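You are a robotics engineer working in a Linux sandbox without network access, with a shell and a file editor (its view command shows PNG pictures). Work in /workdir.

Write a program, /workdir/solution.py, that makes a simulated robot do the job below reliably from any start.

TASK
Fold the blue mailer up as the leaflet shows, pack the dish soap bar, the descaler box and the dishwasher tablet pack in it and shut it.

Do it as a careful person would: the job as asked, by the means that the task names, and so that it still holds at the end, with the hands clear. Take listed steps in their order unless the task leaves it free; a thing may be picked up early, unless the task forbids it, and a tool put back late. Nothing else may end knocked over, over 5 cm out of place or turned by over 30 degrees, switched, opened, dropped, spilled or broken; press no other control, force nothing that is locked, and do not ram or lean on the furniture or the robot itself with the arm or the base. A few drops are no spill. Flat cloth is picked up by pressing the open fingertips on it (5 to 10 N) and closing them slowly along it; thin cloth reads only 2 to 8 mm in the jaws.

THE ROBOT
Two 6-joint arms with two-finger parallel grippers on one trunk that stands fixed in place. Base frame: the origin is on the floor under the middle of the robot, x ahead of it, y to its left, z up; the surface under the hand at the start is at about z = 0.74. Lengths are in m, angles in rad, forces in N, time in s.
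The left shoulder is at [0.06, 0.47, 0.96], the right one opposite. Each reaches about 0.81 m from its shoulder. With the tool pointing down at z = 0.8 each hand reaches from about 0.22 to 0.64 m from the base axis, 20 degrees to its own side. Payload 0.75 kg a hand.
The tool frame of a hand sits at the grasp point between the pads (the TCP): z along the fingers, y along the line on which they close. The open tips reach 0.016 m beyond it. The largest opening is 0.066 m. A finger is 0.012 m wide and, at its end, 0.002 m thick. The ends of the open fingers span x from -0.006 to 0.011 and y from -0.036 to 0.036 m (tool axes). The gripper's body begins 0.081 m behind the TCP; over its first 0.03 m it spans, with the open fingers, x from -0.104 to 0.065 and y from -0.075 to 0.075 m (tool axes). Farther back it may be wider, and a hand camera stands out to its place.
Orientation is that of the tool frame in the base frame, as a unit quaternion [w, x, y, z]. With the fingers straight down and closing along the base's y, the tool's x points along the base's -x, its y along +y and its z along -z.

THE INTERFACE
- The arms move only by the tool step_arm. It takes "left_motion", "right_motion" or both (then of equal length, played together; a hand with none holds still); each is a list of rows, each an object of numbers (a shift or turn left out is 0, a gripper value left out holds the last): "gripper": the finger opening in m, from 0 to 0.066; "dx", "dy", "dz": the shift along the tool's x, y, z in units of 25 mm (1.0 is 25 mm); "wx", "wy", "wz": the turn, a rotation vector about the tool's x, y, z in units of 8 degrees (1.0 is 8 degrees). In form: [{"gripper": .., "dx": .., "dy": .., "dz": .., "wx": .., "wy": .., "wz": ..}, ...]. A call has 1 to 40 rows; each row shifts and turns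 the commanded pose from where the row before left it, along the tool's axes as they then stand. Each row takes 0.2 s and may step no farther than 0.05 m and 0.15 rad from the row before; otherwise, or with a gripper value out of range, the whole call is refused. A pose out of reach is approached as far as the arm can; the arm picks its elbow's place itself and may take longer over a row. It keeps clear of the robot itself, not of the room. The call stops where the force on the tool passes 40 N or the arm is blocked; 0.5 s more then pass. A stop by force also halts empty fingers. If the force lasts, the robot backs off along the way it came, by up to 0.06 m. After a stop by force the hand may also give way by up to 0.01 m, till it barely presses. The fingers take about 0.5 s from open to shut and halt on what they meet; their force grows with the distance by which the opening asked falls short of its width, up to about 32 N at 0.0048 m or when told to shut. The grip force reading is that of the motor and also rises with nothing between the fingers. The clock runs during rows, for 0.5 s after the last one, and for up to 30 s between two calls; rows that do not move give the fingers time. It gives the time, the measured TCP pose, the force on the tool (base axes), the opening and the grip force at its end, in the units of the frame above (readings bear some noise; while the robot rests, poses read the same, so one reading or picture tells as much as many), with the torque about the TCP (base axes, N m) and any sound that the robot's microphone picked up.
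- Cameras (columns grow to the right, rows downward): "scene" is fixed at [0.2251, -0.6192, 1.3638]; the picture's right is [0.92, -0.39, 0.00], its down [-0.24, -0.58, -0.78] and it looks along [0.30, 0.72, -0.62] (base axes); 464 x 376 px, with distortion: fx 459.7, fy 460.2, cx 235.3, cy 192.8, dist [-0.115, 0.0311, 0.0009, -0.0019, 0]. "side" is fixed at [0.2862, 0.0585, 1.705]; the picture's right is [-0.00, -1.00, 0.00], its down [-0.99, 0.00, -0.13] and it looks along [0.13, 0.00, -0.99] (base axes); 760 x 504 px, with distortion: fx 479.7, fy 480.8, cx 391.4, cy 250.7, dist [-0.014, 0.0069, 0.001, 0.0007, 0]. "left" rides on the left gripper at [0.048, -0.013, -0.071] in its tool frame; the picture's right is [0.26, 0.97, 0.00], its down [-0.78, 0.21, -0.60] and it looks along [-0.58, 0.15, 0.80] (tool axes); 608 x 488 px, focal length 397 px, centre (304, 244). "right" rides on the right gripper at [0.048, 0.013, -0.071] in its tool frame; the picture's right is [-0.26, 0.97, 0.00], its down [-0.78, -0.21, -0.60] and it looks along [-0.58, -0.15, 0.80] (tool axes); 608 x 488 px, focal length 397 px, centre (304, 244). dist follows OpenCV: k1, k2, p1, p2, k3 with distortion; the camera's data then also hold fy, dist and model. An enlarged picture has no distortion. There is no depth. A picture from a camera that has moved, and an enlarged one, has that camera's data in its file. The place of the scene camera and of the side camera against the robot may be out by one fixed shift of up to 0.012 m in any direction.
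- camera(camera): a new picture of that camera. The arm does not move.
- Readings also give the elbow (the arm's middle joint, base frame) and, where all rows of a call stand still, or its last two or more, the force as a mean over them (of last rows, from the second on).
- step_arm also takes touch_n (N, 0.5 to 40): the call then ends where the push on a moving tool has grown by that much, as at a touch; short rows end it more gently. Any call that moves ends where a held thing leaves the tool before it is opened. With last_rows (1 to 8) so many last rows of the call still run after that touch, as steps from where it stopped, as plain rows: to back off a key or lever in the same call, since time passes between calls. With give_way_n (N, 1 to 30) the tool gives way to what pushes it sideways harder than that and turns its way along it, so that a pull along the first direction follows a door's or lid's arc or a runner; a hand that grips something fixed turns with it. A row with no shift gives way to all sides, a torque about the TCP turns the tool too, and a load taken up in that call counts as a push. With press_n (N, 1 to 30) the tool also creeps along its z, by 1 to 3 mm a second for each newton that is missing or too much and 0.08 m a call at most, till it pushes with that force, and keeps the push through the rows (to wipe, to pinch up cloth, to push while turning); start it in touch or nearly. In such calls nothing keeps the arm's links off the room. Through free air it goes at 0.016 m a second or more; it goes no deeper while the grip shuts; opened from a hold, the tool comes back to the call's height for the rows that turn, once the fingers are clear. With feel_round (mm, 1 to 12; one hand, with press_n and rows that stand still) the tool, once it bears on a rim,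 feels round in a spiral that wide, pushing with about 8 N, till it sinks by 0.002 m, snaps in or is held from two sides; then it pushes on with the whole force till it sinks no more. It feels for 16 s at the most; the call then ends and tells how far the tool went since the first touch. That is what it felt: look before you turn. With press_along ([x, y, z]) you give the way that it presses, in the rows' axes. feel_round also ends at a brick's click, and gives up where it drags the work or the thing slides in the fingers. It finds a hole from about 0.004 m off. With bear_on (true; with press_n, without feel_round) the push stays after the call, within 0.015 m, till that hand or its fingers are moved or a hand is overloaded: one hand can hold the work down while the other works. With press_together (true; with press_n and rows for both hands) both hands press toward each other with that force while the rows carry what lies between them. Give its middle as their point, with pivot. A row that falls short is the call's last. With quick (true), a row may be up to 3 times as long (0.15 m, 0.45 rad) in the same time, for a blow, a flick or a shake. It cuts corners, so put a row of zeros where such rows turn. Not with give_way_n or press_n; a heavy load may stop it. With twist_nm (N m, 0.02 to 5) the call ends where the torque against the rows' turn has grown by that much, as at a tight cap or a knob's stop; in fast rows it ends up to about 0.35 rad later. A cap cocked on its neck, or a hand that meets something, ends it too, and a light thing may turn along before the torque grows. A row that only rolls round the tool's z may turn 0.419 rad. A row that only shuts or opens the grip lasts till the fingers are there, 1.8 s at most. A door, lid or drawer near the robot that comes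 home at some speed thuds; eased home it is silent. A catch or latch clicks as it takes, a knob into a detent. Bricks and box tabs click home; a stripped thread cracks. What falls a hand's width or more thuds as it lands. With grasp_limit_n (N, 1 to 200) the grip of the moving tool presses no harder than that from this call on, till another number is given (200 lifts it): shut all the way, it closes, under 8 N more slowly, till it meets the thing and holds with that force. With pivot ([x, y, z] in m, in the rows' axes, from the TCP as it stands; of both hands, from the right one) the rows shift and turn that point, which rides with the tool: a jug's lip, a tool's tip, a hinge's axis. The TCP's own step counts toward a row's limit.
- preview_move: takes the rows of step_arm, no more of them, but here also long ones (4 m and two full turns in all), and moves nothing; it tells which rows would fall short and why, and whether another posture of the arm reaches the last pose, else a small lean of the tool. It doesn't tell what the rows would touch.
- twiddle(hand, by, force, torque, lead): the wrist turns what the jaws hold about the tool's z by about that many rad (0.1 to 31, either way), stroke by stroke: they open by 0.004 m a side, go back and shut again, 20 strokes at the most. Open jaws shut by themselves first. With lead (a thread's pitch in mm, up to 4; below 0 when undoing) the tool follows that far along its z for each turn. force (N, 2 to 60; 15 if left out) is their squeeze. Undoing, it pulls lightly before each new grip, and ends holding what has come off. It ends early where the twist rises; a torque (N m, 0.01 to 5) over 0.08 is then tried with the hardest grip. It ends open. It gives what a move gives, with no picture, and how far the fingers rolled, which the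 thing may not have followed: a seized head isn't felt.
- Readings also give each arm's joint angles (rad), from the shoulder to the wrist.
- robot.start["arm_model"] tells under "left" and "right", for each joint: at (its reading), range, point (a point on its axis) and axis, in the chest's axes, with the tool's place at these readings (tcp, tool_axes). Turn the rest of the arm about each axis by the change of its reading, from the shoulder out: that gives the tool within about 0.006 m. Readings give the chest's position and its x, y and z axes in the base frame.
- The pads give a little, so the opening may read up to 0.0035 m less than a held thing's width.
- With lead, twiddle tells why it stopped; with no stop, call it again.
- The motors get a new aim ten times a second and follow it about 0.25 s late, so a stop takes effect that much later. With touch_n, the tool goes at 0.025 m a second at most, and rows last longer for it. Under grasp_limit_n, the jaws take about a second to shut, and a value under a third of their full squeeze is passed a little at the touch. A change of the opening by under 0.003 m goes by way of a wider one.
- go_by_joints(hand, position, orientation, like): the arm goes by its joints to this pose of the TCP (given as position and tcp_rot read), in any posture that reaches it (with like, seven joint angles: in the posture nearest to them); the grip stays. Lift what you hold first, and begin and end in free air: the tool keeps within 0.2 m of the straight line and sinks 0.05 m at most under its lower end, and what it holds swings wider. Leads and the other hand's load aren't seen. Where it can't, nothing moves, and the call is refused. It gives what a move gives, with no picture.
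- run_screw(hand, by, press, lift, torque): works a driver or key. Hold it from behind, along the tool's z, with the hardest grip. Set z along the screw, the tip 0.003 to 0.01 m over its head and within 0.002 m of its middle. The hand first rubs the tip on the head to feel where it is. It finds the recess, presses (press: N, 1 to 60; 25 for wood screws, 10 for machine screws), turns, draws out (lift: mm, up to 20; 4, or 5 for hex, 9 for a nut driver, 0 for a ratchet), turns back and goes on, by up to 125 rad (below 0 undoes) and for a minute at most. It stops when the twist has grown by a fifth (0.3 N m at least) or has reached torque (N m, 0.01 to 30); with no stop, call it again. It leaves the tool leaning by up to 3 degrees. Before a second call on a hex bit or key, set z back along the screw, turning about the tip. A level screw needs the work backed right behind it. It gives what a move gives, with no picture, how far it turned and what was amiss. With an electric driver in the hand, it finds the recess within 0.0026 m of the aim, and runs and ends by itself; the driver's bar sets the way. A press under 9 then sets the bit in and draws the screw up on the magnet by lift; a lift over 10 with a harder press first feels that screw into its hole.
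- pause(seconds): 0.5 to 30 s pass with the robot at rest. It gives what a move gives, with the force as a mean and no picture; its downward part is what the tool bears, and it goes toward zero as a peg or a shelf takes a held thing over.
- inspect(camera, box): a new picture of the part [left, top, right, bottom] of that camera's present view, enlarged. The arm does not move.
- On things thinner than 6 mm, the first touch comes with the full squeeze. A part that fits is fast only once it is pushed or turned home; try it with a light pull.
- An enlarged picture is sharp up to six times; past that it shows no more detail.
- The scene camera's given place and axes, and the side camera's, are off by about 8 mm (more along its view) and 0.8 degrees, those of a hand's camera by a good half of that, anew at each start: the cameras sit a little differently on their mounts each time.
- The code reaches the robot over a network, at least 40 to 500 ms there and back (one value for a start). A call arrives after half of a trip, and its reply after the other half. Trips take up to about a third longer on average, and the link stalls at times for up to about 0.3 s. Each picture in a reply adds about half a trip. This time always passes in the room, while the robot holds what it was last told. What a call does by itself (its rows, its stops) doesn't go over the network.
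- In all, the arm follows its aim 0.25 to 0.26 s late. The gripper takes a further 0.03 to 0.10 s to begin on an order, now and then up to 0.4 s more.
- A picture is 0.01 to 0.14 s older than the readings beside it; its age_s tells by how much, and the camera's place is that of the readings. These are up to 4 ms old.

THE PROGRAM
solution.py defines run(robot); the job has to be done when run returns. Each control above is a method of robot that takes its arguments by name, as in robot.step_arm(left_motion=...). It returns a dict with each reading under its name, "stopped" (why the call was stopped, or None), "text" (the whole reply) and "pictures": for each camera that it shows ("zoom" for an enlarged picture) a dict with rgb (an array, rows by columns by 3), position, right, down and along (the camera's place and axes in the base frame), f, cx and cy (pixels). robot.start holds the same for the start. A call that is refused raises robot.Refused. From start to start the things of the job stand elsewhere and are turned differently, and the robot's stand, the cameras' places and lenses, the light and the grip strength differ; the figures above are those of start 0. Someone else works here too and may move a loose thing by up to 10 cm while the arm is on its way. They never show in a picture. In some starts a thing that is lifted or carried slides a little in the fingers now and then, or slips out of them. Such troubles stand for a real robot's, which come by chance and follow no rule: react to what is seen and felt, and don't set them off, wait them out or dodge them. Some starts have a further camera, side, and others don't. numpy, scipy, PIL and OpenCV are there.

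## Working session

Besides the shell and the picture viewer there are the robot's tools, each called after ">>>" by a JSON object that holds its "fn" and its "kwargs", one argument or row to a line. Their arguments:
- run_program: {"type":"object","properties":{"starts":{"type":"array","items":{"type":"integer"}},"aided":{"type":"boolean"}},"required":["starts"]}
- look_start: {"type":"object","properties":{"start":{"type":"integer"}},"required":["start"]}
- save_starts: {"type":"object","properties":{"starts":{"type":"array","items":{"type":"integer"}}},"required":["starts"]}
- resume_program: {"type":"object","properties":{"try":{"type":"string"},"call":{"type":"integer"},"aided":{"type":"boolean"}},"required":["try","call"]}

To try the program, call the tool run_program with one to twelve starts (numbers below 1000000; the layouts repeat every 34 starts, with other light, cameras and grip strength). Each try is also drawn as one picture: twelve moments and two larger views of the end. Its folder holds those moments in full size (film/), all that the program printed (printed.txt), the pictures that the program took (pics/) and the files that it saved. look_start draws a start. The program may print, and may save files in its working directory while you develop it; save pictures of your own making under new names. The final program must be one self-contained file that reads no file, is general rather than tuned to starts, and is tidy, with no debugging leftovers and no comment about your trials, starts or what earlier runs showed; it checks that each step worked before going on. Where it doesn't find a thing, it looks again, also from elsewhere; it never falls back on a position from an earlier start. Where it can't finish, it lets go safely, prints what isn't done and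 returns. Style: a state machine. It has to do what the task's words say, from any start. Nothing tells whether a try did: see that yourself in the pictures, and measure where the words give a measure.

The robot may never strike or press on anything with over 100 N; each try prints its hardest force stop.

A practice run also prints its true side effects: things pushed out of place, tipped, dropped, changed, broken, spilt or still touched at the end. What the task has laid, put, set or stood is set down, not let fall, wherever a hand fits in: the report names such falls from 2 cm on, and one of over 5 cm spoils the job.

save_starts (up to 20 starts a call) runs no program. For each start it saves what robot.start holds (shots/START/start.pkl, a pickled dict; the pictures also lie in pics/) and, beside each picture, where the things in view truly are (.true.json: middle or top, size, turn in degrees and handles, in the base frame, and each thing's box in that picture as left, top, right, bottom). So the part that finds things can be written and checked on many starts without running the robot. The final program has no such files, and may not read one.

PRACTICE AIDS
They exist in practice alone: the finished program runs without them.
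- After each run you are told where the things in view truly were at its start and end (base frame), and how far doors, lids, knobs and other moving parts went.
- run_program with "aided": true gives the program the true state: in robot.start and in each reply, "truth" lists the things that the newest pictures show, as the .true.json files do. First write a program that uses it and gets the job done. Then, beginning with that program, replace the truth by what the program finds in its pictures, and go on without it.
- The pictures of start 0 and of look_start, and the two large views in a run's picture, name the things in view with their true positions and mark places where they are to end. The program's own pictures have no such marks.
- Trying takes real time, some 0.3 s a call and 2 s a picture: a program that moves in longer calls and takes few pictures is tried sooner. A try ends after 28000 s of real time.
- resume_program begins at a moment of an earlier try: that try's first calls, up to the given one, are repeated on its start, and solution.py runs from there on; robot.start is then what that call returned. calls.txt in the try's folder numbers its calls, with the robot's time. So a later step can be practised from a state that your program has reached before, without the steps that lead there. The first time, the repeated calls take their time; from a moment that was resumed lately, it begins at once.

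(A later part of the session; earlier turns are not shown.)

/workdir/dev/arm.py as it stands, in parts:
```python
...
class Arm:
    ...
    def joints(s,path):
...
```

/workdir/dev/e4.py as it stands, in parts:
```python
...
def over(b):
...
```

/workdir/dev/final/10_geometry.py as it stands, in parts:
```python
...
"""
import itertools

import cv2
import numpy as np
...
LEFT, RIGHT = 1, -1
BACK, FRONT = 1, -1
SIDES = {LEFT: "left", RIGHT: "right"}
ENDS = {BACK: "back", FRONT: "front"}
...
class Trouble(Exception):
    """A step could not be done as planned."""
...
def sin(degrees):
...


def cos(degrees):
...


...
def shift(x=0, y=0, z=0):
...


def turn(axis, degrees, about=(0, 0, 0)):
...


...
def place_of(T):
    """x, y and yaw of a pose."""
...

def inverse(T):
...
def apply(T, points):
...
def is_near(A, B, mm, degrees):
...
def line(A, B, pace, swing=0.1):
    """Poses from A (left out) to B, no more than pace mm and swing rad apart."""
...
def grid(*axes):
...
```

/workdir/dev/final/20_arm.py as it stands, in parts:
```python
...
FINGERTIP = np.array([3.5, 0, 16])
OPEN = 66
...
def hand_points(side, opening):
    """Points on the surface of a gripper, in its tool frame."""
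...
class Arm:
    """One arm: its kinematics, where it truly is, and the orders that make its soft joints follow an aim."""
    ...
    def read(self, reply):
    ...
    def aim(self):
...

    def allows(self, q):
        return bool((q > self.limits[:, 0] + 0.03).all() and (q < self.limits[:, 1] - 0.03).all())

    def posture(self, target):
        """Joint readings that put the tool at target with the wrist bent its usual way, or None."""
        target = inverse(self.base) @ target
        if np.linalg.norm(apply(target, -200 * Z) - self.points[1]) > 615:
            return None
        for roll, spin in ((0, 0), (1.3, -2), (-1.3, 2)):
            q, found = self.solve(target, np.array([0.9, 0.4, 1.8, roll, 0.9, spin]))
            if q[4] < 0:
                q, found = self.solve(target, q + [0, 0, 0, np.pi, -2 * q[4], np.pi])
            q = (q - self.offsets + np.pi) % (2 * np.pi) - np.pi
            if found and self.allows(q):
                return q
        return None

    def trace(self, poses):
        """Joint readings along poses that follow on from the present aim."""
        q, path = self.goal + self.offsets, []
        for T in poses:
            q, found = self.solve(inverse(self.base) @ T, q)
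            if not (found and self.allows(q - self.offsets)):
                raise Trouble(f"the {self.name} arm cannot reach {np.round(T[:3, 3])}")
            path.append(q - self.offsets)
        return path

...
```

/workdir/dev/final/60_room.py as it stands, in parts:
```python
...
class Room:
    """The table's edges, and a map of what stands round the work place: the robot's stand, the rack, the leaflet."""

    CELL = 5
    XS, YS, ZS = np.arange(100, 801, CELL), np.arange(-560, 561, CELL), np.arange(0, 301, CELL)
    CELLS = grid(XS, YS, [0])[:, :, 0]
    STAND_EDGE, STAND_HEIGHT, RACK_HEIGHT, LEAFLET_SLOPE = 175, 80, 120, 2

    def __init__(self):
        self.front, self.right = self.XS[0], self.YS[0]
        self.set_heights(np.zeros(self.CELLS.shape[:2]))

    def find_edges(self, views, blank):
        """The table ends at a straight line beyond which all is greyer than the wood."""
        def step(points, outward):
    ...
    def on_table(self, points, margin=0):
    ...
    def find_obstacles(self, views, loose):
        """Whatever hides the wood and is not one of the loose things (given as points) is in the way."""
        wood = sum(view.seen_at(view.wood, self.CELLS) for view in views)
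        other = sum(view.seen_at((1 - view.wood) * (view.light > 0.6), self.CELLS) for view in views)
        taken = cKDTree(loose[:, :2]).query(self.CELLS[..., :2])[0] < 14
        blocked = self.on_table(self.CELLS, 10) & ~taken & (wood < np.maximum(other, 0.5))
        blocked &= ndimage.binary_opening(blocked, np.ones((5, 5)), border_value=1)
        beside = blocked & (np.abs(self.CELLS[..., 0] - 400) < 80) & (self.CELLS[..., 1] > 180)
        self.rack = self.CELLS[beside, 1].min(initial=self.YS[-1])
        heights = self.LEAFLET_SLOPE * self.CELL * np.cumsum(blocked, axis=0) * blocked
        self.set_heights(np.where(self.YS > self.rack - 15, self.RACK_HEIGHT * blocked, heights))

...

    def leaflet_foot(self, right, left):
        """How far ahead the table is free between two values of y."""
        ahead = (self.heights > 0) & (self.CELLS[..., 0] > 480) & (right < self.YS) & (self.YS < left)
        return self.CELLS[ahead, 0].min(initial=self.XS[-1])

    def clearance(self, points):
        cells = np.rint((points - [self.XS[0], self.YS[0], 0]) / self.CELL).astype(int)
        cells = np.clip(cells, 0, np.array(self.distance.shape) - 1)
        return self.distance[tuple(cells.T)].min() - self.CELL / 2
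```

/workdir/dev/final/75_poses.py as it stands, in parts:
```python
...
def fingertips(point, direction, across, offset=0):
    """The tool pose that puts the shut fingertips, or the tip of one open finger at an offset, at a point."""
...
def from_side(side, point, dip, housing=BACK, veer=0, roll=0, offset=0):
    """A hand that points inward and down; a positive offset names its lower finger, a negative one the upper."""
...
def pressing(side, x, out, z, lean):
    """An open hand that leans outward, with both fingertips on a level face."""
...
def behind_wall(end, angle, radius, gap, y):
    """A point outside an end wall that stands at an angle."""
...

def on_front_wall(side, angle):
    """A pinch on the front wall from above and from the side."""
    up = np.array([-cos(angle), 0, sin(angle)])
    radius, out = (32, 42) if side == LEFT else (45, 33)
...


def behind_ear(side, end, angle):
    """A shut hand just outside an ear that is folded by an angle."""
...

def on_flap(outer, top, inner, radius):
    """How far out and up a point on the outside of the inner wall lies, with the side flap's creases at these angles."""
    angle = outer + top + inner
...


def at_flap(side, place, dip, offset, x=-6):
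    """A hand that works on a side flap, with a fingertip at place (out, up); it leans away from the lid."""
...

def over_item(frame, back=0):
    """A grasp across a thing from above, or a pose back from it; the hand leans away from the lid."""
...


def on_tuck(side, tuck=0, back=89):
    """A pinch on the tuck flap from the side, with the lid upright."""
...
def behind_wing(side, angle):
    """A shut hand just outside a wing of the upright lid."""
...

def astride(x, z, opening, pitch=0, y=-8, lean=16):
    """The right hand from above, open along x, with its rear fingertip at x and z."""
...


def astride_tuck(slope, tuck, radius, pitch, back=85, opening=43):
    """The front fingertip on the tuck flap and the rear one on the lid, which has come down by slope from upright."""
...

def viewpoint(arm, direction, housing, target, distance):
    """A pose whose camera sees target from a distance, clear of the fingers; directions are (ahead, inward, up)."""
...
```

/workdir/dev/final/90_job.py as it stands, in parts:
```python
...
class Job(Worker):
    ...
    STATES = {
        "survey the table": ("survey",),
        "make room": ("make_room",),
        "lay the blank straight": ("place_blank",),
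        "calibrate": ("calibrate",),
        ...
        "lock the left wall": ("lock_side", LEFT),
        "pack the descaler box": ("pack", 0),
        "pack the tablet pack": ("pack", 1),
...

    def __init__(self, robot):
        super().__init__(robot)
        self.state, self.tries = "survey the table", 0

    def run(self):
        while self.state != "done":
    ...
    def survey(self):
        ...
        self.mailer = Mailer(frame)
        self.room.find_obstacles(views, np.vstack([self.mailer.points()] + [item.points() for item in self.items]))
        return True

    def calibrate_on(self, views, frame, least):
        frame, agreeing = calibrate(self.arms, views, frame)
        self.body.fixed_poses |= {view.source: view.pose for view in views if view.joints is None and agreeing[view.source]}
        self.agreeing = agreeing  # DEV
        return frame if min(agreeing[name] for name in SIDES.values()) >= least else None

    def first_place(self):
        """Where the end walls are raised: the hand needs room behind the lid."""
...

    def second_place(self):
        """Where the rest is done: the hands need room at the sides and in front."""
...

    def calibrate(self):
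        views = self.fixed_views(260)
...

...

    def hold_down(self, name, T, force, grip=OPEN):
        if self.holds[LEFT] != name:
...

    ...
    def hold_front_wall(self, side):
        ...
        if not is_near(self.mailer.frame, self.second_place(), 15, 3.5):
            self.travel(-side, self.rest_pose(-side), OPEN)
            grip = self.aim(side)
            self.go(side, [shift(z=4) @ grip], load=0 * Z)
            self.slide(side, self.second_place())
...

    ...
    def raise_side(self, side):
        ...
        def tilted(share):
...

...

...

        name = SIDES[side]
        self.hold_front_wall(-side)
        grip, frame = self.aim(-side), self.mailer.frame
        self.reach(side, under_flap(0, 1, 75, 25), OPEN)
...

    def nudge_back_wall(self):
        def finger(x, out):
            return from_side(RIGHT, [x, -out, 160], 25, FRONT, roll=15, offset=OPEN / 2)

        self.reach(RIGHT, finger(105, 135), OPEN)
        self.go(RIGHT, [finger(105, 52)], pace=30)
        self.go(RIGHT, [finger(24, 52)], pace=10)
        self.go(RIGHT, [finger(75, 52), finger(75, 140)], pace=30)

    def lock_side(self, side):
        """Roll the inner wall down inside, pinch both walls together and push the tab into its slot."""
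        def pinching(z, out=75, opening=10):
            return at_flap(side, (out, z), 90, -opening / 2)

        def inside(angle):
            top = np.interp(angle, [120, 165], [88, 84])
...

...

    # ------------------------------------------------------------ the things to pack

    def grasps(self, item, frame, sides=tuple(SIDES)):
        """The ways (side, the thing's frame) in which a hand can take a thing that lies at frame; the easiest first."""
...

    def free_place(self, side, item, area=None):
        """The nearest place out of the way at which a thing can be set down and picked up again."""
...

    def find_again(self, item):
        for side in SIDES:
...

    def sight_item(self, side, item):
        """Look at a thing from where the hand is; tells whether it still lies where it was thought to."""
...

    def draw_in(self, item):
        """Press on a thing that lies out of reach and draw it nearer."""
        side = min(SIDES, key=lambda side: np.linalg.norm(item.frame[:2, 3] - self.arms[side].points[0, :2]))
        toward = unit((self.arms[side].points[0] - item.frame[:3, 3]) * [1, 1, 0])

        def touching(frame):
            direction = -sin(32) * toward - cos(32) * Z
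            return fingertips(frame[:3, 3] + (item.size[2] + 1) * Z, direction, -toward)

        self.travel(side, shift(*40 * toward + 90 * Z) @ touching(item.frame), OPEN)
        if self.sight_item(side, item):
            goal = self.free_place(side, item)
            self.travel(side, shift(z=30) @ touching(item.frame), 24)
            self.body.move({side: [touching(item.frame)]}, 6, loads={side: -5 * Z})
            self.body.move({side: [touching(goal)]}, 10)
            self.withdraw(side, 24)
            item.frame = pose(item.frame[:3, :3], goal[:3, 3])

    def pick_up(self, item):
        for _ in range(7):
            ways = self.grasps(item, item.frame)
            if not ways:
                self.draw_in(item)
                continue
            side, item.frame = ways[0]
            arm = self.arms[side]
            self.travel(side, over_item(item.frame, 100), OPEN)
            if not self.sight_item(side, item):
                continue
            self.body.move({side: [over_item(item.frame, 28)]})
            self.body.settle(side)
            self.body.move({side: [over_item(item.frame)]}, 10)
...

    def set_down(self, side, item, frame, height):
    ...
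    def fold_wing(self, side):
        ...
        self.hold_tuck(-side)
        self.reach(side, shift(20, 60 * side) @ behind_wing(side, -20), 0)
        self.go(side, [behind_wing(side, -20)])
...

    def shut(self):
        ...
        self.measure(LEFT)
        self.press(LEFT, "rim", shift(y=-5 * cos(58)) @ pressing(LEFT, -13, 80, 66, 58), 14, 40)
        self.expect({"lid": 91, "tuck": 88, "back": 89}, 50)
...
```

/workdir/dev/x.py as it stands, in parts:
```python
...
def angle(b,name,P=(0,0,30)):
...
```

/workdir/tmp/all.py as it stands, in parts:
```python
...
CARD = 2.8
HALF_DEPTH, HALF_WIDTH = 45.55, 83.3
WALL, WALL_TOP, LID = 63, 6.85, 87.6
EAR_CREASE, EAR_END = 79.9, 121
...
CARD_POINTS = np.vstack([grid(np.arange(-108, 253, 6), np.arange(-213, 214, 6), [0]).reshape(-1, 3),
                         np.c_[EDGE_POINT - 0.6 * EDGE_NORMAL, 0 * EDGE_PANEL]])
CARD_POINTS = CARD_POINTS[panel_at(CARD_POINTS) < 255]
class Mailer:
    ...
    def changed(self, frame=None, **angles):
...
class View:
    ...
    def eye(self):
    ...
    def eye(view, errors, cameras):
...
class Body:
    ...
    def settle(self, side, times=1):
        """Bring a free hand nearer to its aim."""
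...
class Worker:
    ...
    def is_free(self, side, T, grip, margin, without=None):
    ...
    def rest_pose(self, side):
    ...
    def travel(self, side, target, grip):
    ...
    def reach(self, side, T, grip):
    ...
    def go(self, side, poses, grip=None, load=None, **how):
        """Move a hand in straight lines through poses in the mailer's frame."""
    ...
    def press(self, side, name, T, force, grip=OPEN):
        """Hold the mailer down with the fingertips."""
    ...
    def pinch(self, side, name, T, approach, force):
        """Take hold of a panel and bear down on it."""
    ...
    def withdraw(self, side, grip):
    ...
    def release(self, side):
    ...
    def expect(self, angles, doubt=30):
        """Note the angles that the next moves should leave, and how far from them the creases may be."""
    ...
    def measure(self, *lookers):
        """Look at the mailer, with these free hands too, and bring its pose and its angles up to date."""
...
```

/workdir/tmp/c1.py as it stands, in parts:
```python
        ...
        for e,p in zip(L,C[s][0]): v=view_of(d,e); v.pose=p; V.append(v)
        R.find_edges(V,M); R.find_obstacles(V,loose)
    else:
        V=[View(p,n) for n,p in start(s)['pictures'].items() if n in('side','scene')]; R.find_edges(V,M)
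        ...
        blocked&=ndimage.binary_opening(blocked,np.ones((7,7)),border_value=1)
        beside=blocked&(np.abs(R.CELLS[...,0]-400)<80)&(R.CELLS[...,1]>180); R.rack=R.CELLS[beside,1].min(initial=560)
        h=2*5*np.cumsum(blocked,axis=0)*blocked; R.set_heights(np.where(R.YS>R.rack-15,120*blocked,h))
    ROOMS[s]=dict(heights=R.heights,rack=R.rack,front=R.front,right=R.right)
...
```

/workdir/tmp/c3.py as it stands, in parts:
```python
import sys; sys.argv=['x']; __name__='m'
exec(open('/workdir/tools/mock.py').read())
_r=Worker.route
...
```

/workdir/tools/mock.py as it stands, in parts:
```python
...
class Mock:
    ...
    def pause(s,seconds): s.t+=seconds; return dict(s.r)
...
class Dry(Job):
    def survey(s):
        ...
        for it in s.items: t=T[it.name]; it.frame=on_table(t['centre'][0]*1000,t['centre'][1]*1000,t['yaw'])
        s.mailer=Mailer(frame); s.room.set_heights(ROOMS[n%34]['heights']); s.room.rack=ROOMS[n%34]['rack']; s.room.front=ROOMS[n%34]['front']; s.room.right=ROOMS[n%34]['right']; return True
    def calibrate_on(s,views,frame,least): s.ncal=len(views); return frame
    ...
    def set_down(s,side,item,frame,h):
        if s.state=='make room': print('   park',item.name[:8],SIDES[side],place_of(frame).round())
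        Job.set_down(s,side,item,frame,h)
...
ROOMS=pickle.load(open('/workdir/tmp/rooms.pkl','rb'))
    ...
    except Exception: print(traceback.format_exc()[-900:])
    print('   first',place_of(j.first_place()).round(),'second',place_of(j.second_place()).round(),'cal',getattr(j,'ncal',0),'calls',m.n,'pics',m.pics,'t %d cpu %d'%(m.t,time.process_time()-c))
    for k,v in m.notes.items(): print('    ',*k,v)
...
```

View /workdir/tmp/a.png

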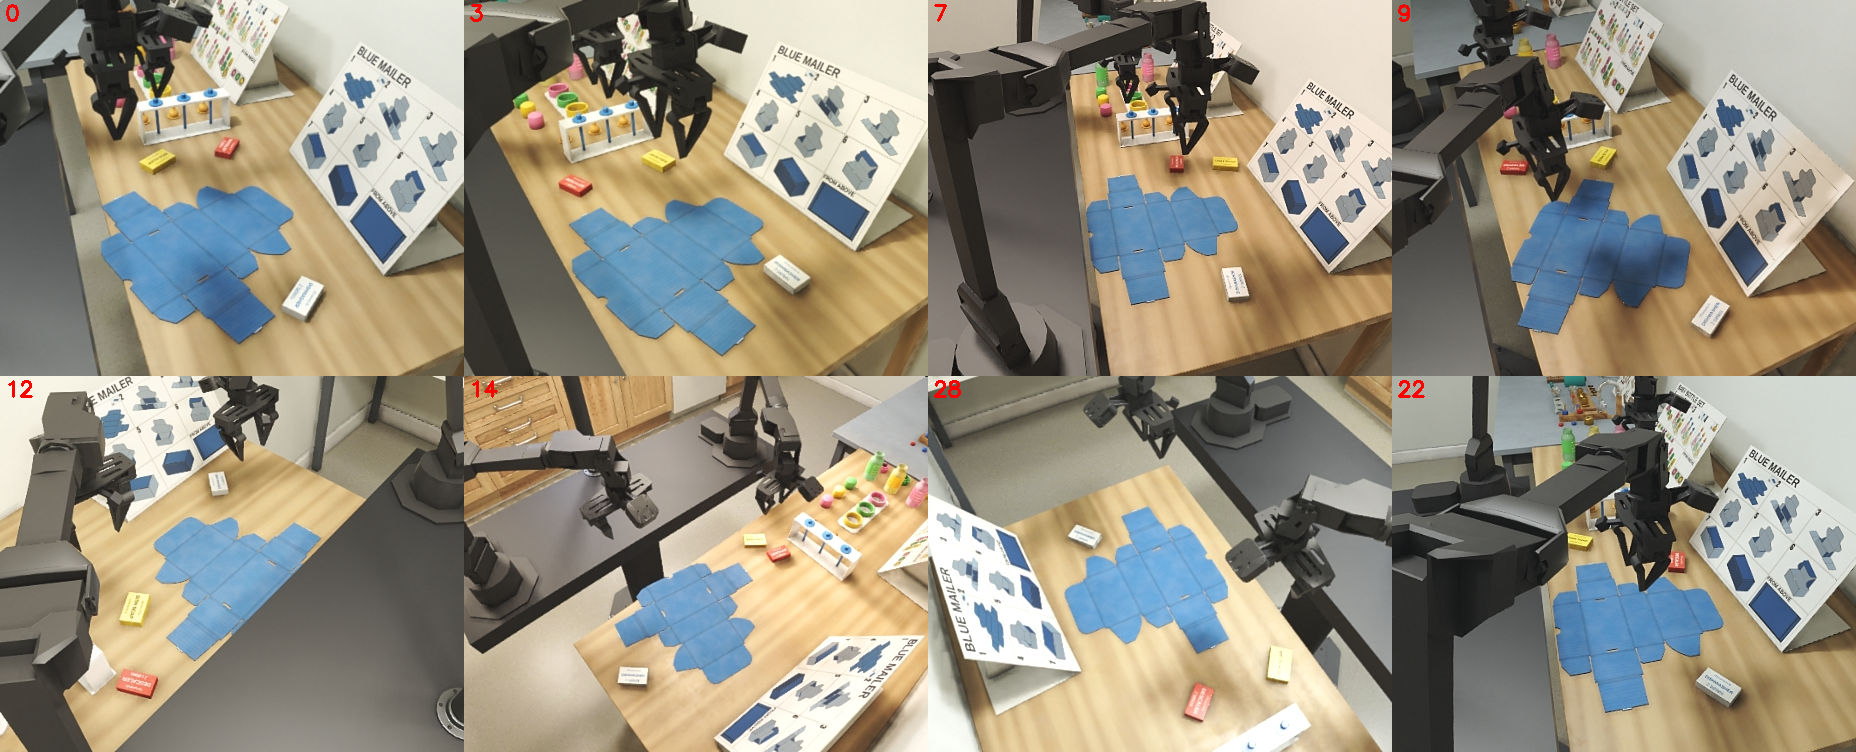

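```bash
cd /workdir; . tools/env.sh; python3 - <<'E'
p='dev/final/75_poses.py'; s=open(p).read()
a=s.index("def on_front_wall(side, angle):")
s=s[:a]+'''def prying(end, out, z, x=72):
    """The open right hand, with its lower fingertip beside the ear of an end wall."""
    return from_side(RIGHT, [end * x, -out, z], 33, offset=OPEN / 2)


def under_wall(end, angle, out):
    return prying(end, out, 0.5 + 50 * sin(angle), HALF_DEPTH + 50 * cos(angle) + 4 * sin(angle))


def behind_lid(angle, radius=155, out=52, dip=None):
    """The shut right hand behind the back wall and the lid, which stand at an angle."""
    point = behind_wall(BACK, angle, radius, np.interp(angle, [20, 90, 150], [14, 9, 5]), -out)
    return from_side(RIGHT, point, dip or np.interp(angle, [15, 50, 100, 150], [41, 18, 18, 28]))


def against_wall(end, angle):
    """The shut right hand on the outside of an end wall."""
    if end == BACK:
        return behind_lid(angle, 53, 35, np.interp(angle, [134, 155], [42, 66]))
    lean = np.interp(angle, [50, 150], [2, 24])
    return fingertips(behind_wall(FRONT, angle, 54, 2 + 4 * sin(angle), 22), [sin(lean), 0, -cos(lean)], X)


'''+s[a:]
a=s.index("def on_flap(outer")
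s=s[:a]+'''def way_to_ear(side, end):
    return [shift(x * end, out * side, z) @ behind_ear(side, end, -45) for x, out, z in ((26, 55, 30), (26, 20, 0), (24, 0, 0), (0, 0, 0))]


'''+s[a:]
a=s.index("def over_item(frame")
s=s[:a]+'''def tilted(side, share):
    """The mailer tipped over its far edge, so that a side flap leaves the table."""
    return turn(X, side * share * (12 if side == RIGHT else 20), [0, 217 if side == RIGHT else -84.7, 0])


def under_flap(side, angle, tilt=0, out=0, up=0, radius=None):
    """An open hand with its lower finger under a side flap."""
    u, z = on_flap(angle, 0, 0, (radius or np.interp(angle, [15, 55], [98, 114])) - WALL - WALL_TOP)
    _, y, z = apply(tilted(side, tilt), [0, side * (u + out), z + up])
    return at_flap(side, (side * y, z), 33, OPEN / 2)


def across_side_wall(side, z, out=75, opening=10):
    return at_flap(side, (out, z), 90, -opening / 2)


def beside_lid(x, out):
    return from_side(RIGHT, [x, -out, 160], 25, FRONT, roll=15, offset=OPEN / 2)


'''+s[a:]
a=s.index("def viewpoint(arm")
s=s[:a]+'''ON_BASE = pressing(LEFT, 6, 5, CARD, 28)
ON_LEFT_FLAP = pressing(LEFT, 0, 138, CARD, 38)
ON_RIM = shift(y=-5 * cos(58)) @ pressing(LEFT, -13, 80, 66, 58)


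def stage_poses():
    """For each stage of the work, the poses (side, pose, opening) at which the hands need the most room."""
    lifting = [(LEFT, ON_BASE, OPEN)]
    for end in ENDS:
        lifting += [(RIGHT, T, OPEN) for T in (prying(end, 133, 5), prying(end, 105, 3), under_wall(end, 2, 75),
                                               under_wall(end, 80, 74), under_wall(end, 17, 150))]
    standing = [(LEFT, ON_LEFT_FLAP, OPEN)] + [(RIGHT, T, 0) for T in (
        behind_lid(16, out=160), behind_lid(16), behind_lid(35), behind_lid(55), behind_lid(130), behind_lid(55, 66, 160, 42),
        against_wall(BACK, 157), against_wall(FRONT, 25), against_wall(FRONT, 155))]
    stages = {"lifting": lifting, "standing": standing}
    closing = [(LEFT, on_tuck(LEFT, 82), 0), (LEFT, ON_RIM, 40), (RIGHT, astride(58, 159, OPEN), OPEN),
               (RIGHT, astride_tuck(69, 104, 32, 33), 43)]
    for side in (RIGHT, LEFT):
        ears = [T for end in ENDS for T in way_to_ear(side, end) + [behind_ear(side, end, a) for a in (-15, 15, 45, 90, 142)]]
        flap = [under_flap(side, 0, 1, 75, 25), under_flap(side, 0, 1, 58, -32), at_flap(side, (200, 130), 33, OPEN / 2),
                at_flap(side, (175, 105), 68, -OPEN / 2), across_side_wall(side, 12)]
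        stages[SIDES[side]] = ([(-side, tilted(side, share) @ on_front_wall(-side, 87), 0) for share in (0, 1)]
                               + [(side, T, 0) for T in ears] + [(side, T, OPEN) for T in flap])
        closing += [(side, on_tuck(side) @ shift(z=-back), 50) for back in (0, 100)]
        closing += [(side, T, 0) for T in (way_to_wing(side), behind_wing(side, 170))]
        closing += [(side, over_item(shift(z=z)), 50) for z in (3, 95)]
    stages["right"] += [(RIGHT, beside_lid(x, out), OPEN) for x, out in ((105, 135), (24, 52))]
    return stages | {"closing": closing}


STAGES = stage_poses()


'''+s[a:]
s=s.replace('''def astride(x, z,''','''def way_to_wing(side):
    return shift(20, 45 * side, 10) @ behind_wing(side, -20)


def astride(x, z,''')
open(p,'w').write(s)

p='dev/final/60_room.py'; s=open(p).read()
s=s.replace("175, 80, 120, 2","175, 80, 112, 2")
a=s.index("    def leaflet_foot"); b=s.index("    def clearance")
s=s[:a]+s[b:]
s=s.replace("        self.rack = self.CELLS[beside, 1].min(initial=self.YS[-1])","        rack = self.CELLS[beside, 1].min(initial=self.YS[-1])").replace("self.YS > self.rack - 15","self.YS > rack - 15")
open(p,'w').write(s)

p='dev/final/90_job.py'; s=open(p).read()
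a=s.index("    def first_place(self):"); b=s.index("    def calibrate(self):")
s=s[:a]+'''    def choose_place(self, stage, before):
        """A place for the mailer at which the hands have room for a stage; the place before, if that will do."""
        card = CARD_POINTS[::5] if stage in ("lifting", "standing") else CARD_POINTS[np.abs(CARD_POINTS[:, 0]) < 50][::5]
        cloud = np.vstack([apply(T, hand_points(side, grip)[::2]) for side, T, grip in STAGES[stage]] + [card])
        places = grid(np.arange(275, 440, 10), np.arange(-170, 111, 10), np.arange(-30, 31, 10)).reshape(-1, 3)
        costs = np.linalg.norm((places - [375, 10, 0]) * [1, 1, 4], axis=1)
        frames = [before] + [on_table(*place) for place in places[np.argsort(costs)]]
        clearances = [self.room.clearance(apply(frame, cloud)) for frame in frames]
        for margin in (14, 9, 4, -1, -6):
            for frame, clearance in zip(frames, clearances):
                if (clearance > margin - 4 * (frame is before) and self.room.on_table(apply(frame, [[-85, -125, 0], [-85, 125, 0]])).all()
                        and all(self.arms[side].is_easy(frame @ T) for side, T, _ in STAGES[stage])):
                    return frame
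        raise Trouble(f"there is no room for the {stage} stage")

    def work_area(self, stages):
        """The part of the table that the mailer and the hands pass over in some stages."""
        card = apply(inverse(self.mailer.frame), self.mailer.points()[::3])
        frames, points = [self.mailer.frame] + [self.places[stage] for stage in stages], []
        for stage, start, place in zip(stages, frames, frames[1:]):
            points += [apply(frame, card) for frame in line(start, place, 10, 0.04)]
            points += [apply(place @ T, hand_points(side, grip)) for side, T, grip in STAGES[stage]]
        points = np.vstack(points)
        return cKDTree(points[points[:, 2] < 28, :2])

    def make_room(self, stage):
        """Put aside the things that would be in the way of a stage; if possible, out of the way of all later ones."""
        stages = list(STAGES)[list(STAGES).index(stage):]
        for item in self.items:
            if not item.packed and self.work_area([stage]).query(item.points()[:, :2])[0].min() < 12:
                for side in SIDES:
                    self.release(side)
                    self.travel(side, self.rest_pose(side), OPEN)
                side = self.pick_up(item)
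                self.set_down(side, item, self.free_place(side, item, [stages[:n] for n in range(len(stages), 0, -1)]), 25)
                self.travel(side, self.rest_pose(side), OPEN)

    def place_blank(self):
        self.make_room("lifting")
        if not self.is_placed("lifting"):
            self.press(LEFT, "base", ON_BASE, 8, 52)
            self.slide(LEFT, "lifting")
            self.release(LEFT)
            self.measure(LEFT, RIGHT)
            for side in SIDES:
                self.travel(side, self.rest_pose(side), OPEN)
        return self.is_placed("lifting")

    def is_placed(self, stage):
        return is_near(self.mailer.frame, self.places[stage], 12, 4)

    def slide(self, side, stage):
        """Take the mailer to its place for a stage, with the hand that holds it."""
        grip, load, pinched = self.aim(side), self.arms[side].load, self.holds[side] == "front wall"
        self.travel(-side, self.rest_pose(-side), OPEN)
        grip, load = self.aim(side), self.arms[side].load
        carried = shift(z=4 * pinched) @ grip
        self.go(side, [carried], load=-7 * (not pinched) * Z)
        self.body.move({side: [frame @ carried for frame in line(self.mailer.frame, self.places[stage], 10, 0.04)]})
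        self.mailer = self.mailer.changed(self.places[stage])
        self.go(side, [grip], load=load)
        self.doubts["pose"] = 10

'''.replace('''        grip, load, pinched = self.aim(side), self.arms[side].load, self.holds[side] == "front wall"
        self.travel(-side, self.rest_pose(-side), OPEN)
        grip, load = self.aim(side), self.arms[side].load
''','''        self.travel(-side, self.rest_pose(-side), OPEN)
        grip, load, pinched = self.aim(side), self.arms[side].load, self.holds[side] == "front wall"
''')+s[b:]
s=s.replace('''        "make room": ("make_room",),\n''','')
s=s.replace('''[item.points() for item in self.items]))
        return True
''','''[item.points() for item in self.items]))
        self.choose_places()
        return True

    def choose_places(self):
        place = on_table(375, 10)
        for stage in STAGES:
            place = self.places[stage] = self.choose_place(stage, place)
''')
s=s.replace('''        self.state, self.tries = "survey the table", 0
''','''        self.state, self.tries = "survey the table", 0
        self.places = {}
''')
a=s.index("    def hold_down(self"); b=s.index("    def nudge_back_wall")
s=s[:a]+'''    def hold_down(self, stage):
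        name, T, grip = ("base", ON_BASE, 52) if stage == "lifting" else ("left flap", ON_LEFT_FLAP, OPEN)
        if self.holds[LEFT] != name:
            self.make_room(stage)
            self.press(LEFT, name, T, 20, grip)
            if not self.is_placed(stage):
                self.slide(LEFT, stage)
            self.measure(RIGHT)

    def lift_wall(self, end):
        """Pry up the wall's right ear, slide a finger in under the wall and heave it up."""
        finger, under = partial(prying, end), partial(under_wall, end)
        name, peak, rest = ENDS[end], *((62, 29) if end == BACK else (80, 49))
        self.hold_down("lifting")
        self.reach(RIGHT, finger(EAR_END + 16, 45), OPEN)
        self.go(RIGHT, [finger(EAR_END + 8, 8)])
        self.body.settle(RIGHT, 2)
        self.go(RIGHT, [finger(EAR_END + 6, 4), finger(EAR_END + 4, 1)], pace=3)
        self.go(RIGHT, [finger(EAR_END + 4, 1)], load=-3 * Z)
        self.go(RIGHT, [finger(EAR_END, 1)] * 2, load=7 * Y - 3 * Z)
        crease = -apply(inverse(self.mailer.frame) @ self.arms[RIGHT].pose, FINGERTIP - OPEN / 2 * Y)[1] - 41
        self.go(RIGHT, [finger(crease + 41 * cos(a), 0.8 + 41 * sin(a)) for a in np.linspace(7.6, 38, 5)], load=[0, 3.3, -1.6])
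        self.go(RIGHT, [finger(EAR_END + 5, 20), finger(EAR_END + 12, 10), finger(EAR_END + 9, 5)], load=0 * Z)
        self.go(RIGHT, [finger(EAR_END - 12, 5)], pace=5)
        self.expect({name: rest, f"right {name} ear": 8})
        self.go(RIGHT, [under(4, 101), under(3, 86)], pace=7, load=2 * Y)
        self.go(RIGHT, [under(2, 80), under(2, 76), under(2, 75)], load=5 * Y)
        self.go(RIGHT, [under(4, 75), under(6, 74)], load=3 * (Y + Z))
        self.go(RIGHT, [under(a, 74) for a in range(10, peak + 1, 10)], load=[-3 * end * sin(peak), 0, 3 * cos(peak)])
        self.body.pause(3)
        self.go(RIGHT, [under(a, 74) for a in np.arange(peak - 10, peak / 2 - 15, -10)], load=0 * Z)
        self.go(RIGHT, [under(peak / 2 - 14, 150)])
        return self.measure(RIGHT)[name] > 0.65 * rest

    def overbend(self, end, peak):
        """Press an end wall far past upright, so that it springs back to upright."""
        self.expect({ENDS[end]: 88} | {f"{side} {ENDS[end]} ear": -22 for side in SIDES.values()})
        self.go(RIGHT, [against_wall(end, 138)], load=-4 * Z)
        self.go(RIGHT, [against_wall(end, a) for a in np.linspace(141, peak, 6)], load=-(19 + 3 * self.tries) * Z)
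        self.body.pause(3)
        self.go(RIGHT, [against_wall(end, peak - 11)], load=0 * Z)

    def stand_back_wall(self):
        self.hold_down("standing")
        start = max(self.mailer.angles["back"] - 13, 14)
        self.reach(RIGHT, behind_lid(start + 10, out=165), 0)
        self.go(RIGHT, [behind_lid(start, out=160), behind_lid(start)])
        self.expect({"back": 130, "lid": 5})
        self.go(RIGHT, [behind_lid(a) for a in [*np.arange(start + 10, 126, 10), 130]], pace=30)
        self.measure()
        self.go(RIGHT, [behind_lid(130 + 4 * s, 155 - 102 * s, 52 - 17 * s, 24 + 18 * s) for s in np.linspace(0, 1, 9)[1:]])
        self.overbend(BACK, 157 + 2 * self.tries)
        self.expect({"lid": 3}, 10)
        self.go(RIGHT, [against_wall(BACK, a) for a in (135, 120, 110, 100, 90)]
                + [behind_lid(80, 56, 40, 42), behind_lid(55, 66, 45, 42), behind_lid(55, 66, 160, 42)])
        return self.measure(RIGHT)["back"] > 82

    def stand_front_wall(self):
        on_wall = partial(against_wall, FRONT)
        self.hold_down("standing")
        start = self.mailer.angles["front"] - 24
        self.reach(RIGHT, shift(z=80) @ on_wall(start), 0)
        self.go(RIGHT, [on_wall(start)])
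        self.go(RIGHT, [on_wall(a) for a in np.linspace(start + 10, 135, 11)], load=2 * X)
        self.overbend(FRONT, 153 + 2 * self.tries)
        self.go(RIGHT, [on_wall(a) for a in range(135, 60, -10)] + [shift(z=70) @ on_wall(65)], pace=30)
        return self.measure(RIGHT)["front"] > 82

    # ------------------------------------------------------------ the side walls

    def hold_front_wall(self, side, stage):
        if self.holds[side] != "front wall":
            self.release(side)
            self.release(-side)
            self.make_room(stage)
            self.measure(side)
            self.pinch(side, "front wall", on_front_wall(side, np.clip(self.mailer.angles["front"], 85, 90)),
                       shift(-3, 32 * side, 60), 12)
            self.measure(-side)
        if not self.is_placed(stage):
            self.slide(side, stage)
            self.measure(-side)

    def fold_ears(self, side):
        self.hold_front_wall(-side, SIDES[side])
        ears = {end: f"{SIDES[side]} {ENDS[end]} ear" for end in (FRONT, BACK)}
        for end, name in ears.items():
            if self.mailer.angles[name] < 55:
                approach, *way = way_to_ear(side, end)
                self.reach(side, approach, 0)
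                self.go(side, way)
                self.expect({name: 78}, 50)
                self.go(side, [behind_ear(side, end, a) for a in np.linspace(-35, 142, 14)])
                self.body.pause(1)
                self.go(side, [behind_ear(side, end, a) for a in np.linspace(127, 60, 7)]
                        + [shift(0, 60 * side, 30) @ behind_ear(side, end, 60)])
        angles = self.measure(side)
        return min(angles[name] for name in ears.values()) > 55

    def raise_side(self, side):
        """Tilt the mailer, bring a finger under the side flap, and fold the flap up and over."""
        def rolling(angle):
            return at_flap(side, (81.5 - 50 * sin(angle) + 2 * cos(angle), 66 + 50 * cos(angle) + 2 * sin(angle)), 33, OPEN / 2)

        name, under = SIDES[side], partial(under_flap, side)
        self.hold_front_wall(-side, name)
        grip, frame = self.aim(-side), self.mailer.frame
        self.reach(side, under(0, 1, 75, 25), OPEN)
        self.go(-side, [tilted(side, share) @ grip for share in (0.25, 0.5, 0.75, 1)], load=-1 * Z)
        self.go(side, [under(0, 1, 58, -32), under(0, 1, 0, -32)])
        self.expect({name + " outer": 50, name + " top": 28, name + " inner": 8})
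        shares = np.linspace(1, 0, 9)[1:]
        self.body.move({-side: [frame @ tilted(side, share) @ grip for share in shares],
                        side: [frame @ under(55 - 71 * share, share) for share in shares]}, 100, loads={-side: -12 * Z})
        self.go(side, [under(a, radius=116) for a in np.linspace(60, 88, 5)])
        self.go(side, [rolling(a) for a in np.linspace(10, 70, 5)])
        self.go(side, [rolling(a) for a in np.linspace(55, 10, 4)] + [under(a, radius=116) for a in (80, 70, 60)]
                + [at_flap(side, place, 33, OPEN / 2) for place in ((190, 110), (200, 130))], pace=30)
        return self.measure(side)[name + " outer"] > 30

'''+s[b:]
a=s.index("    def nudge_back_wall"); b=s.index("    def lock_side")
s=s[:a]+'''    def nudge_back_wall(self):
        self.reach(RIGHT, beside_lid(105, 135), OPEN)
        self.go(RIGHT, [beside_lid(105, 52)], pace=30)
        self.go(RIGHT, [beside_lid(24, 52)], pace=10)
        self.go(RIGHT, [beside_lid(75, 52), beside_lid(75, 140)], pace=30)

'''+s[b:]
s=s.replace('''        def pinching(z, out=75, opening=10):
            return at_flap(side, (out, z), 90, -opening / 2)

''','')
s=s.replace('''        name = SIDES[side]
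        self.hold_front_wall(-side)
        if side == RIGHT:''','''        name, pinching = SIDES[side], partial(across_side_wall, side)
        self.hold_front_wall(-side, name)
        if side == RIGHT:''')
s=s.replace('''        "pack the descaler box"''','''        "set the box down": ("place_box",),
        "pack the descaler box"''')
s=s.replace('''    # ------------------------------------------------------------ the things to pack
''','''    def place_box(self):
        if not self.is_placed("closing"):
            self.hold_front_wall(RIGHT, "closing")
        return self.is_placed("closing")

    # ------------------------------------------------------------ the things to pack
''')
a=s.index("    def free_place(self"); b=s.index("    def find_again")
s=s[:a]+'''    def free_place(self, side, item, choices):
        """The nearest place for a thing from which it can be picked up again, outside the first work area that leaves one."""
        others = cKDTree(np.vstack([other.points() for other in self.items if other is not item] + [self.mailer.points()]))
        places = grid(np.arange(225, 660, 15), np.arange(-480, 481, 15), np.arange(-90, 91, 30)).reshape(-1, 3)
        places = places[np.argsort(np.linalg.norm(places[:, :2] - item.frame[:2, 3], axis=1) + 0.2 * np.abs(places[:, 2]))]
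        outline = item.points(np.eye(4))[::3]
        for stages in choices:
            area = self.work_area(stages)
            for place in places[area.query(places[:, :2], distance_upper_bound=50)[0] > 38]:
                frame = on_table(*place)
                points = apply(frame, outline)
                if (self.room.on_table(points, 15).all() and self.room.clearance(points) > 20
                        and area.query(points[:, :2], distance_upper_bound=30)[0].min() > 20
                        and others.query(points, distance_upper_bound=40)[0].min() > 30 and self.can_grasp(side, item, frame, 14)):
                    return frame
        raise Trouble(f"there is no free place for the {item.name}")

'''+s[b:]
a=s.index("    def grasps(self"); b=s.index("    def free_place(self")
s=s[:a]+'''    def can_grasp(self, side, item, frame, margin):
        arm = self.arms[side]
        return (all(arm.is_easy(over_item(frame, back)) for back in (0, 100))
                and self.room.clearance(apply(over_item(frame), hand_points(side, OPEN))) > margin
                and all(self.is_free(side, over_item(frame, back), OPEN, 2, item) for back in (0, 40, 100)))

    def grasps(self, item):
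        """The ways (side, the thing's frame) in which a hand can take a thing; the easiest first."""
        ways = [(side, way) for side in SIDES for way in (item.frame, item.frame @ turn(Z, 180)) if self.can_grasp(side, item, way, 6)]
        return sorted(ways, key=lambda way: -way[0] * item.frame[1, 3] - 100 * way[1][0, 0])

'''+s[b:]
s=s.replace("self.grasps(item, item.frame)","self.grasps(item)")
a=s.index("    def draw_in(self"); b=s.index("    def pick_up(self")
s=s[:a]+'''    def draw_in(self, item):
        """Press on a thing that the fingers cannot get round, and draw it to where they can."""
        def touching(frame, heading):
            toward = np.array([cos(heading), sin(heading), 0])
            return fingertips(frame[:3, 3] + (item.size[2] + 1) * Z, -sin(35) * toward - cos(35) * Z, -toward)

        def choose():
            others = cKDTree(np.vstack([other.points() for other in self.items if other is not item] + [self.mailer.points()]))
            for distance, way in itertools.product(range(20, 161, 20), range(0, 360, 30)):
                move = shift(distance * cos(way), distance * sin(way))
                points = np.vstack([item.points(frame) for frame in line(item.frame, move @ item.frame, 20)])
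                if (self.room.on_table(points, 15).all() and self.room.clearance(points) > 8 and others.query(points)[0].min() > 8
                        and any(self.can_grasp(side, item, move @ item.frame @ turn(Z, flip), 18) for side in SIDES for flip in (0, 180))):
                    for side, heading in itertools.product(SIDES, range(90, 300, 20)):
                        T = touching(item.frame, heading)
                        if all(self.arms[side].is_easy(step @ T) and self.is_free(side, step @ T, 24, 10, item)
                               for step in (shift(z=70), np.eye(4), move)):
                            return side, heading, move
            raise Trouble(f"the {item.name} cannot be reached")

        side, heading, move = choose()
        self.travel(side, shift(z=70) @ touching(item.frame, heading), OPEN)
        if self.sight_item(side, item):
            T = touching(item.frame, heading)
            self.body.move({side: [shift(z=8) @ T]}, grips={side: 24})
            self.body.move({side: [T]}, 4, loads={side: -5 * Z})
            self.body.move({side: [move @ T]}, 10)
            self.withdraw(side, 24)
            item.frame = move @ item.frame

'''+s[b:]
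s=s.replace("self.reach(side, shift(20, 60 * side) @ behind_wing(side, -20), 0)","self.reach(side, way_to_wing(side), 0)")
s=s.replace('shift(y=-5 * cos(58)) @ pressing(LEFT, -13, 80, 66, 58), 14, 40)','ON_RIM, 14, 40)')
open(p,'w').write(s)

p='dev/final/20_arm.py'; s=open(p).read()
s=s.replace('''    def allows(self, q):
        return bool((q > self.limits[:, 0] + 0.03).all() and (q < self.limits[:, 1] - 0.03).all())
''','''    def allows(self, q, margin=0.03):
        return bool((q > self.limits[:, 0] + margin).all() and (q < self.limits[:, 1] - margin).all())
''')
s=s.replace('''    def trace(self, poses):''','''    def is_easy(self, target):
        """Whether the arm reaches target with room to spare in all joints."""
        q = self.posture(target, 603)
        return q is not None and q[4] > 0.25 and self.allows(q, 0.1)

    def trace(self, poses):''')
s=s.replace("def posture(self, target):","def posture(self, target, reach=615):").replace("self.points[1]) > 615:","self.points[1]) > reach:")
open(p,'w').write(s)
p='dev/final/10_geometry.py'; s=open(p).read()
s=s.replace("import itertools\n","import itertools\nfrom functools import partial\n"); open(p,'w').write(s)
p='tools/mock.py'; s=open(p).read()
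s=s.replace("s.room.rack=ROOMS[n%34]['rack']; ","s.room.rack=ROOMS[n%34]['rack']; ").replace("s.room.right=ROOMS[n%34]['right']; return True","s.room.right=ROOMS[n%34]['right']; s.choose_places(); return True")
s=s.replace("if s.state=='make room': print('   park',","if not s.state.startswith('pack'): print('   park',s.state,")
s=s.replace("print('   first',place_of(j.first_place()).round(),'second',place_of(j.second_place()).round(),","print('   ',*[np.int32(place_of(p).round()) for p in j.places.values()],")
open(p,'w').write(s)
p='tmp/c1.py'; s=open(p).read()
s=s.replace("R.find_obstacles(V,loose)\n","R.find_obstacles(V,loose); R.rack=R.CELLS[(R.heights==112)&(np.abs(R.CELLS[...,0]-400)<80),1].min(initial=560)\n").replace("120*blocked","112*blocked").replace("np.abs(R.CELLS[...,0]-400)<80)&(R.CELLS[...,1]>180)","np.abs(R.CELLS[...,0]-450)<110)&(R.CELLS[...,1]>180)")
open(p,'w').write(s)
E
python3 tmp/c1.py;  python3 - <<'E'
import sys; sys.path.insert(0,'tools')
from fl import *
print(np.degrees(Arm(start(0),1).limits))
E
V=1 python3 tools/mock.py 3 10
```

```text
[[-175.  175.]
 [-104.   70.]
 [   2.  178.]
 [-175.  175.]
 [-105.  126.]
 [-175.  175.]]
start 3 [ 325. -175.   12.] front 195 right -495 rack 245.0
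   survey the table True 52s cpu 27.5
   park lay the blank straight descaler left [270. 210.  90.]
   draw dish soa [507. 131. 107.] [487. 166. 107.]
   park lay the blank straight dish soa left [525. 390. -60.]
lay the blank straight: the left arm cannot reach [ 329. -164.   42.]
   lay the blank straight False 80s cpu 5.0
   GAVE UP at lay the blank straight
    [375  10   0] [375 -30   0] [375  10   0] [ 395 -110   10] [335 -70   0] cal 0 calls 48 pics 14 t 133 cpu 32
start 10 [258.  16. -10.] front 175 right -350 rack 395.0
   survey the table True 52s cpu 11.2
   park lay the blank straight dishwash right [ 495. -285.    0.]
   lay the blank straight True 66s cpu 1.5
   calibrate True 102s cpu 3.6
   lift the front wall True 49s cpu 0.9
   lift the back wall True 33s cpu 0.6
   stand the back wall up True 63s cpu 1.6
   stand the front wall up True 34s cpu 1.0
   fold the right ears in True 74s cpu 1.4
   raise the right wall True 31s cpu 0.6
   lock the right wall True 49s cpu 0.9
   park fold the left ears in descaler left [465. 300.   0.]
   fold the left ears in True 108s cpu 2.3
   raise the left wall True 31s cpu 0.7
   lock the left wall True 29s cpu 0.5
   set the box down True 0s cpu 0.0
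   pack the descaler box True 51s cpu 1.8
   pack the tablet pack True 49s cpu 1.5
   pack the soap bar True 37s cpu 1.1
   fold the left wing True 57s cpu 1.0
   fold the right wing True 57s cpu 0.8
   shut the lid True 82s cpu 1.1
    [315  10  20] [315  20 -10] [365  20   0] [375  10   0] [375  10   0] cal 30 calls 361 pics 191 t 1062 cpu 34
     stand the back wall up hold_down plate -8
     stand the back wall up slide plate -8
     stand the back wall up stand_back_wall leaflet 4
     stand the front wall up overbend plate 2
```

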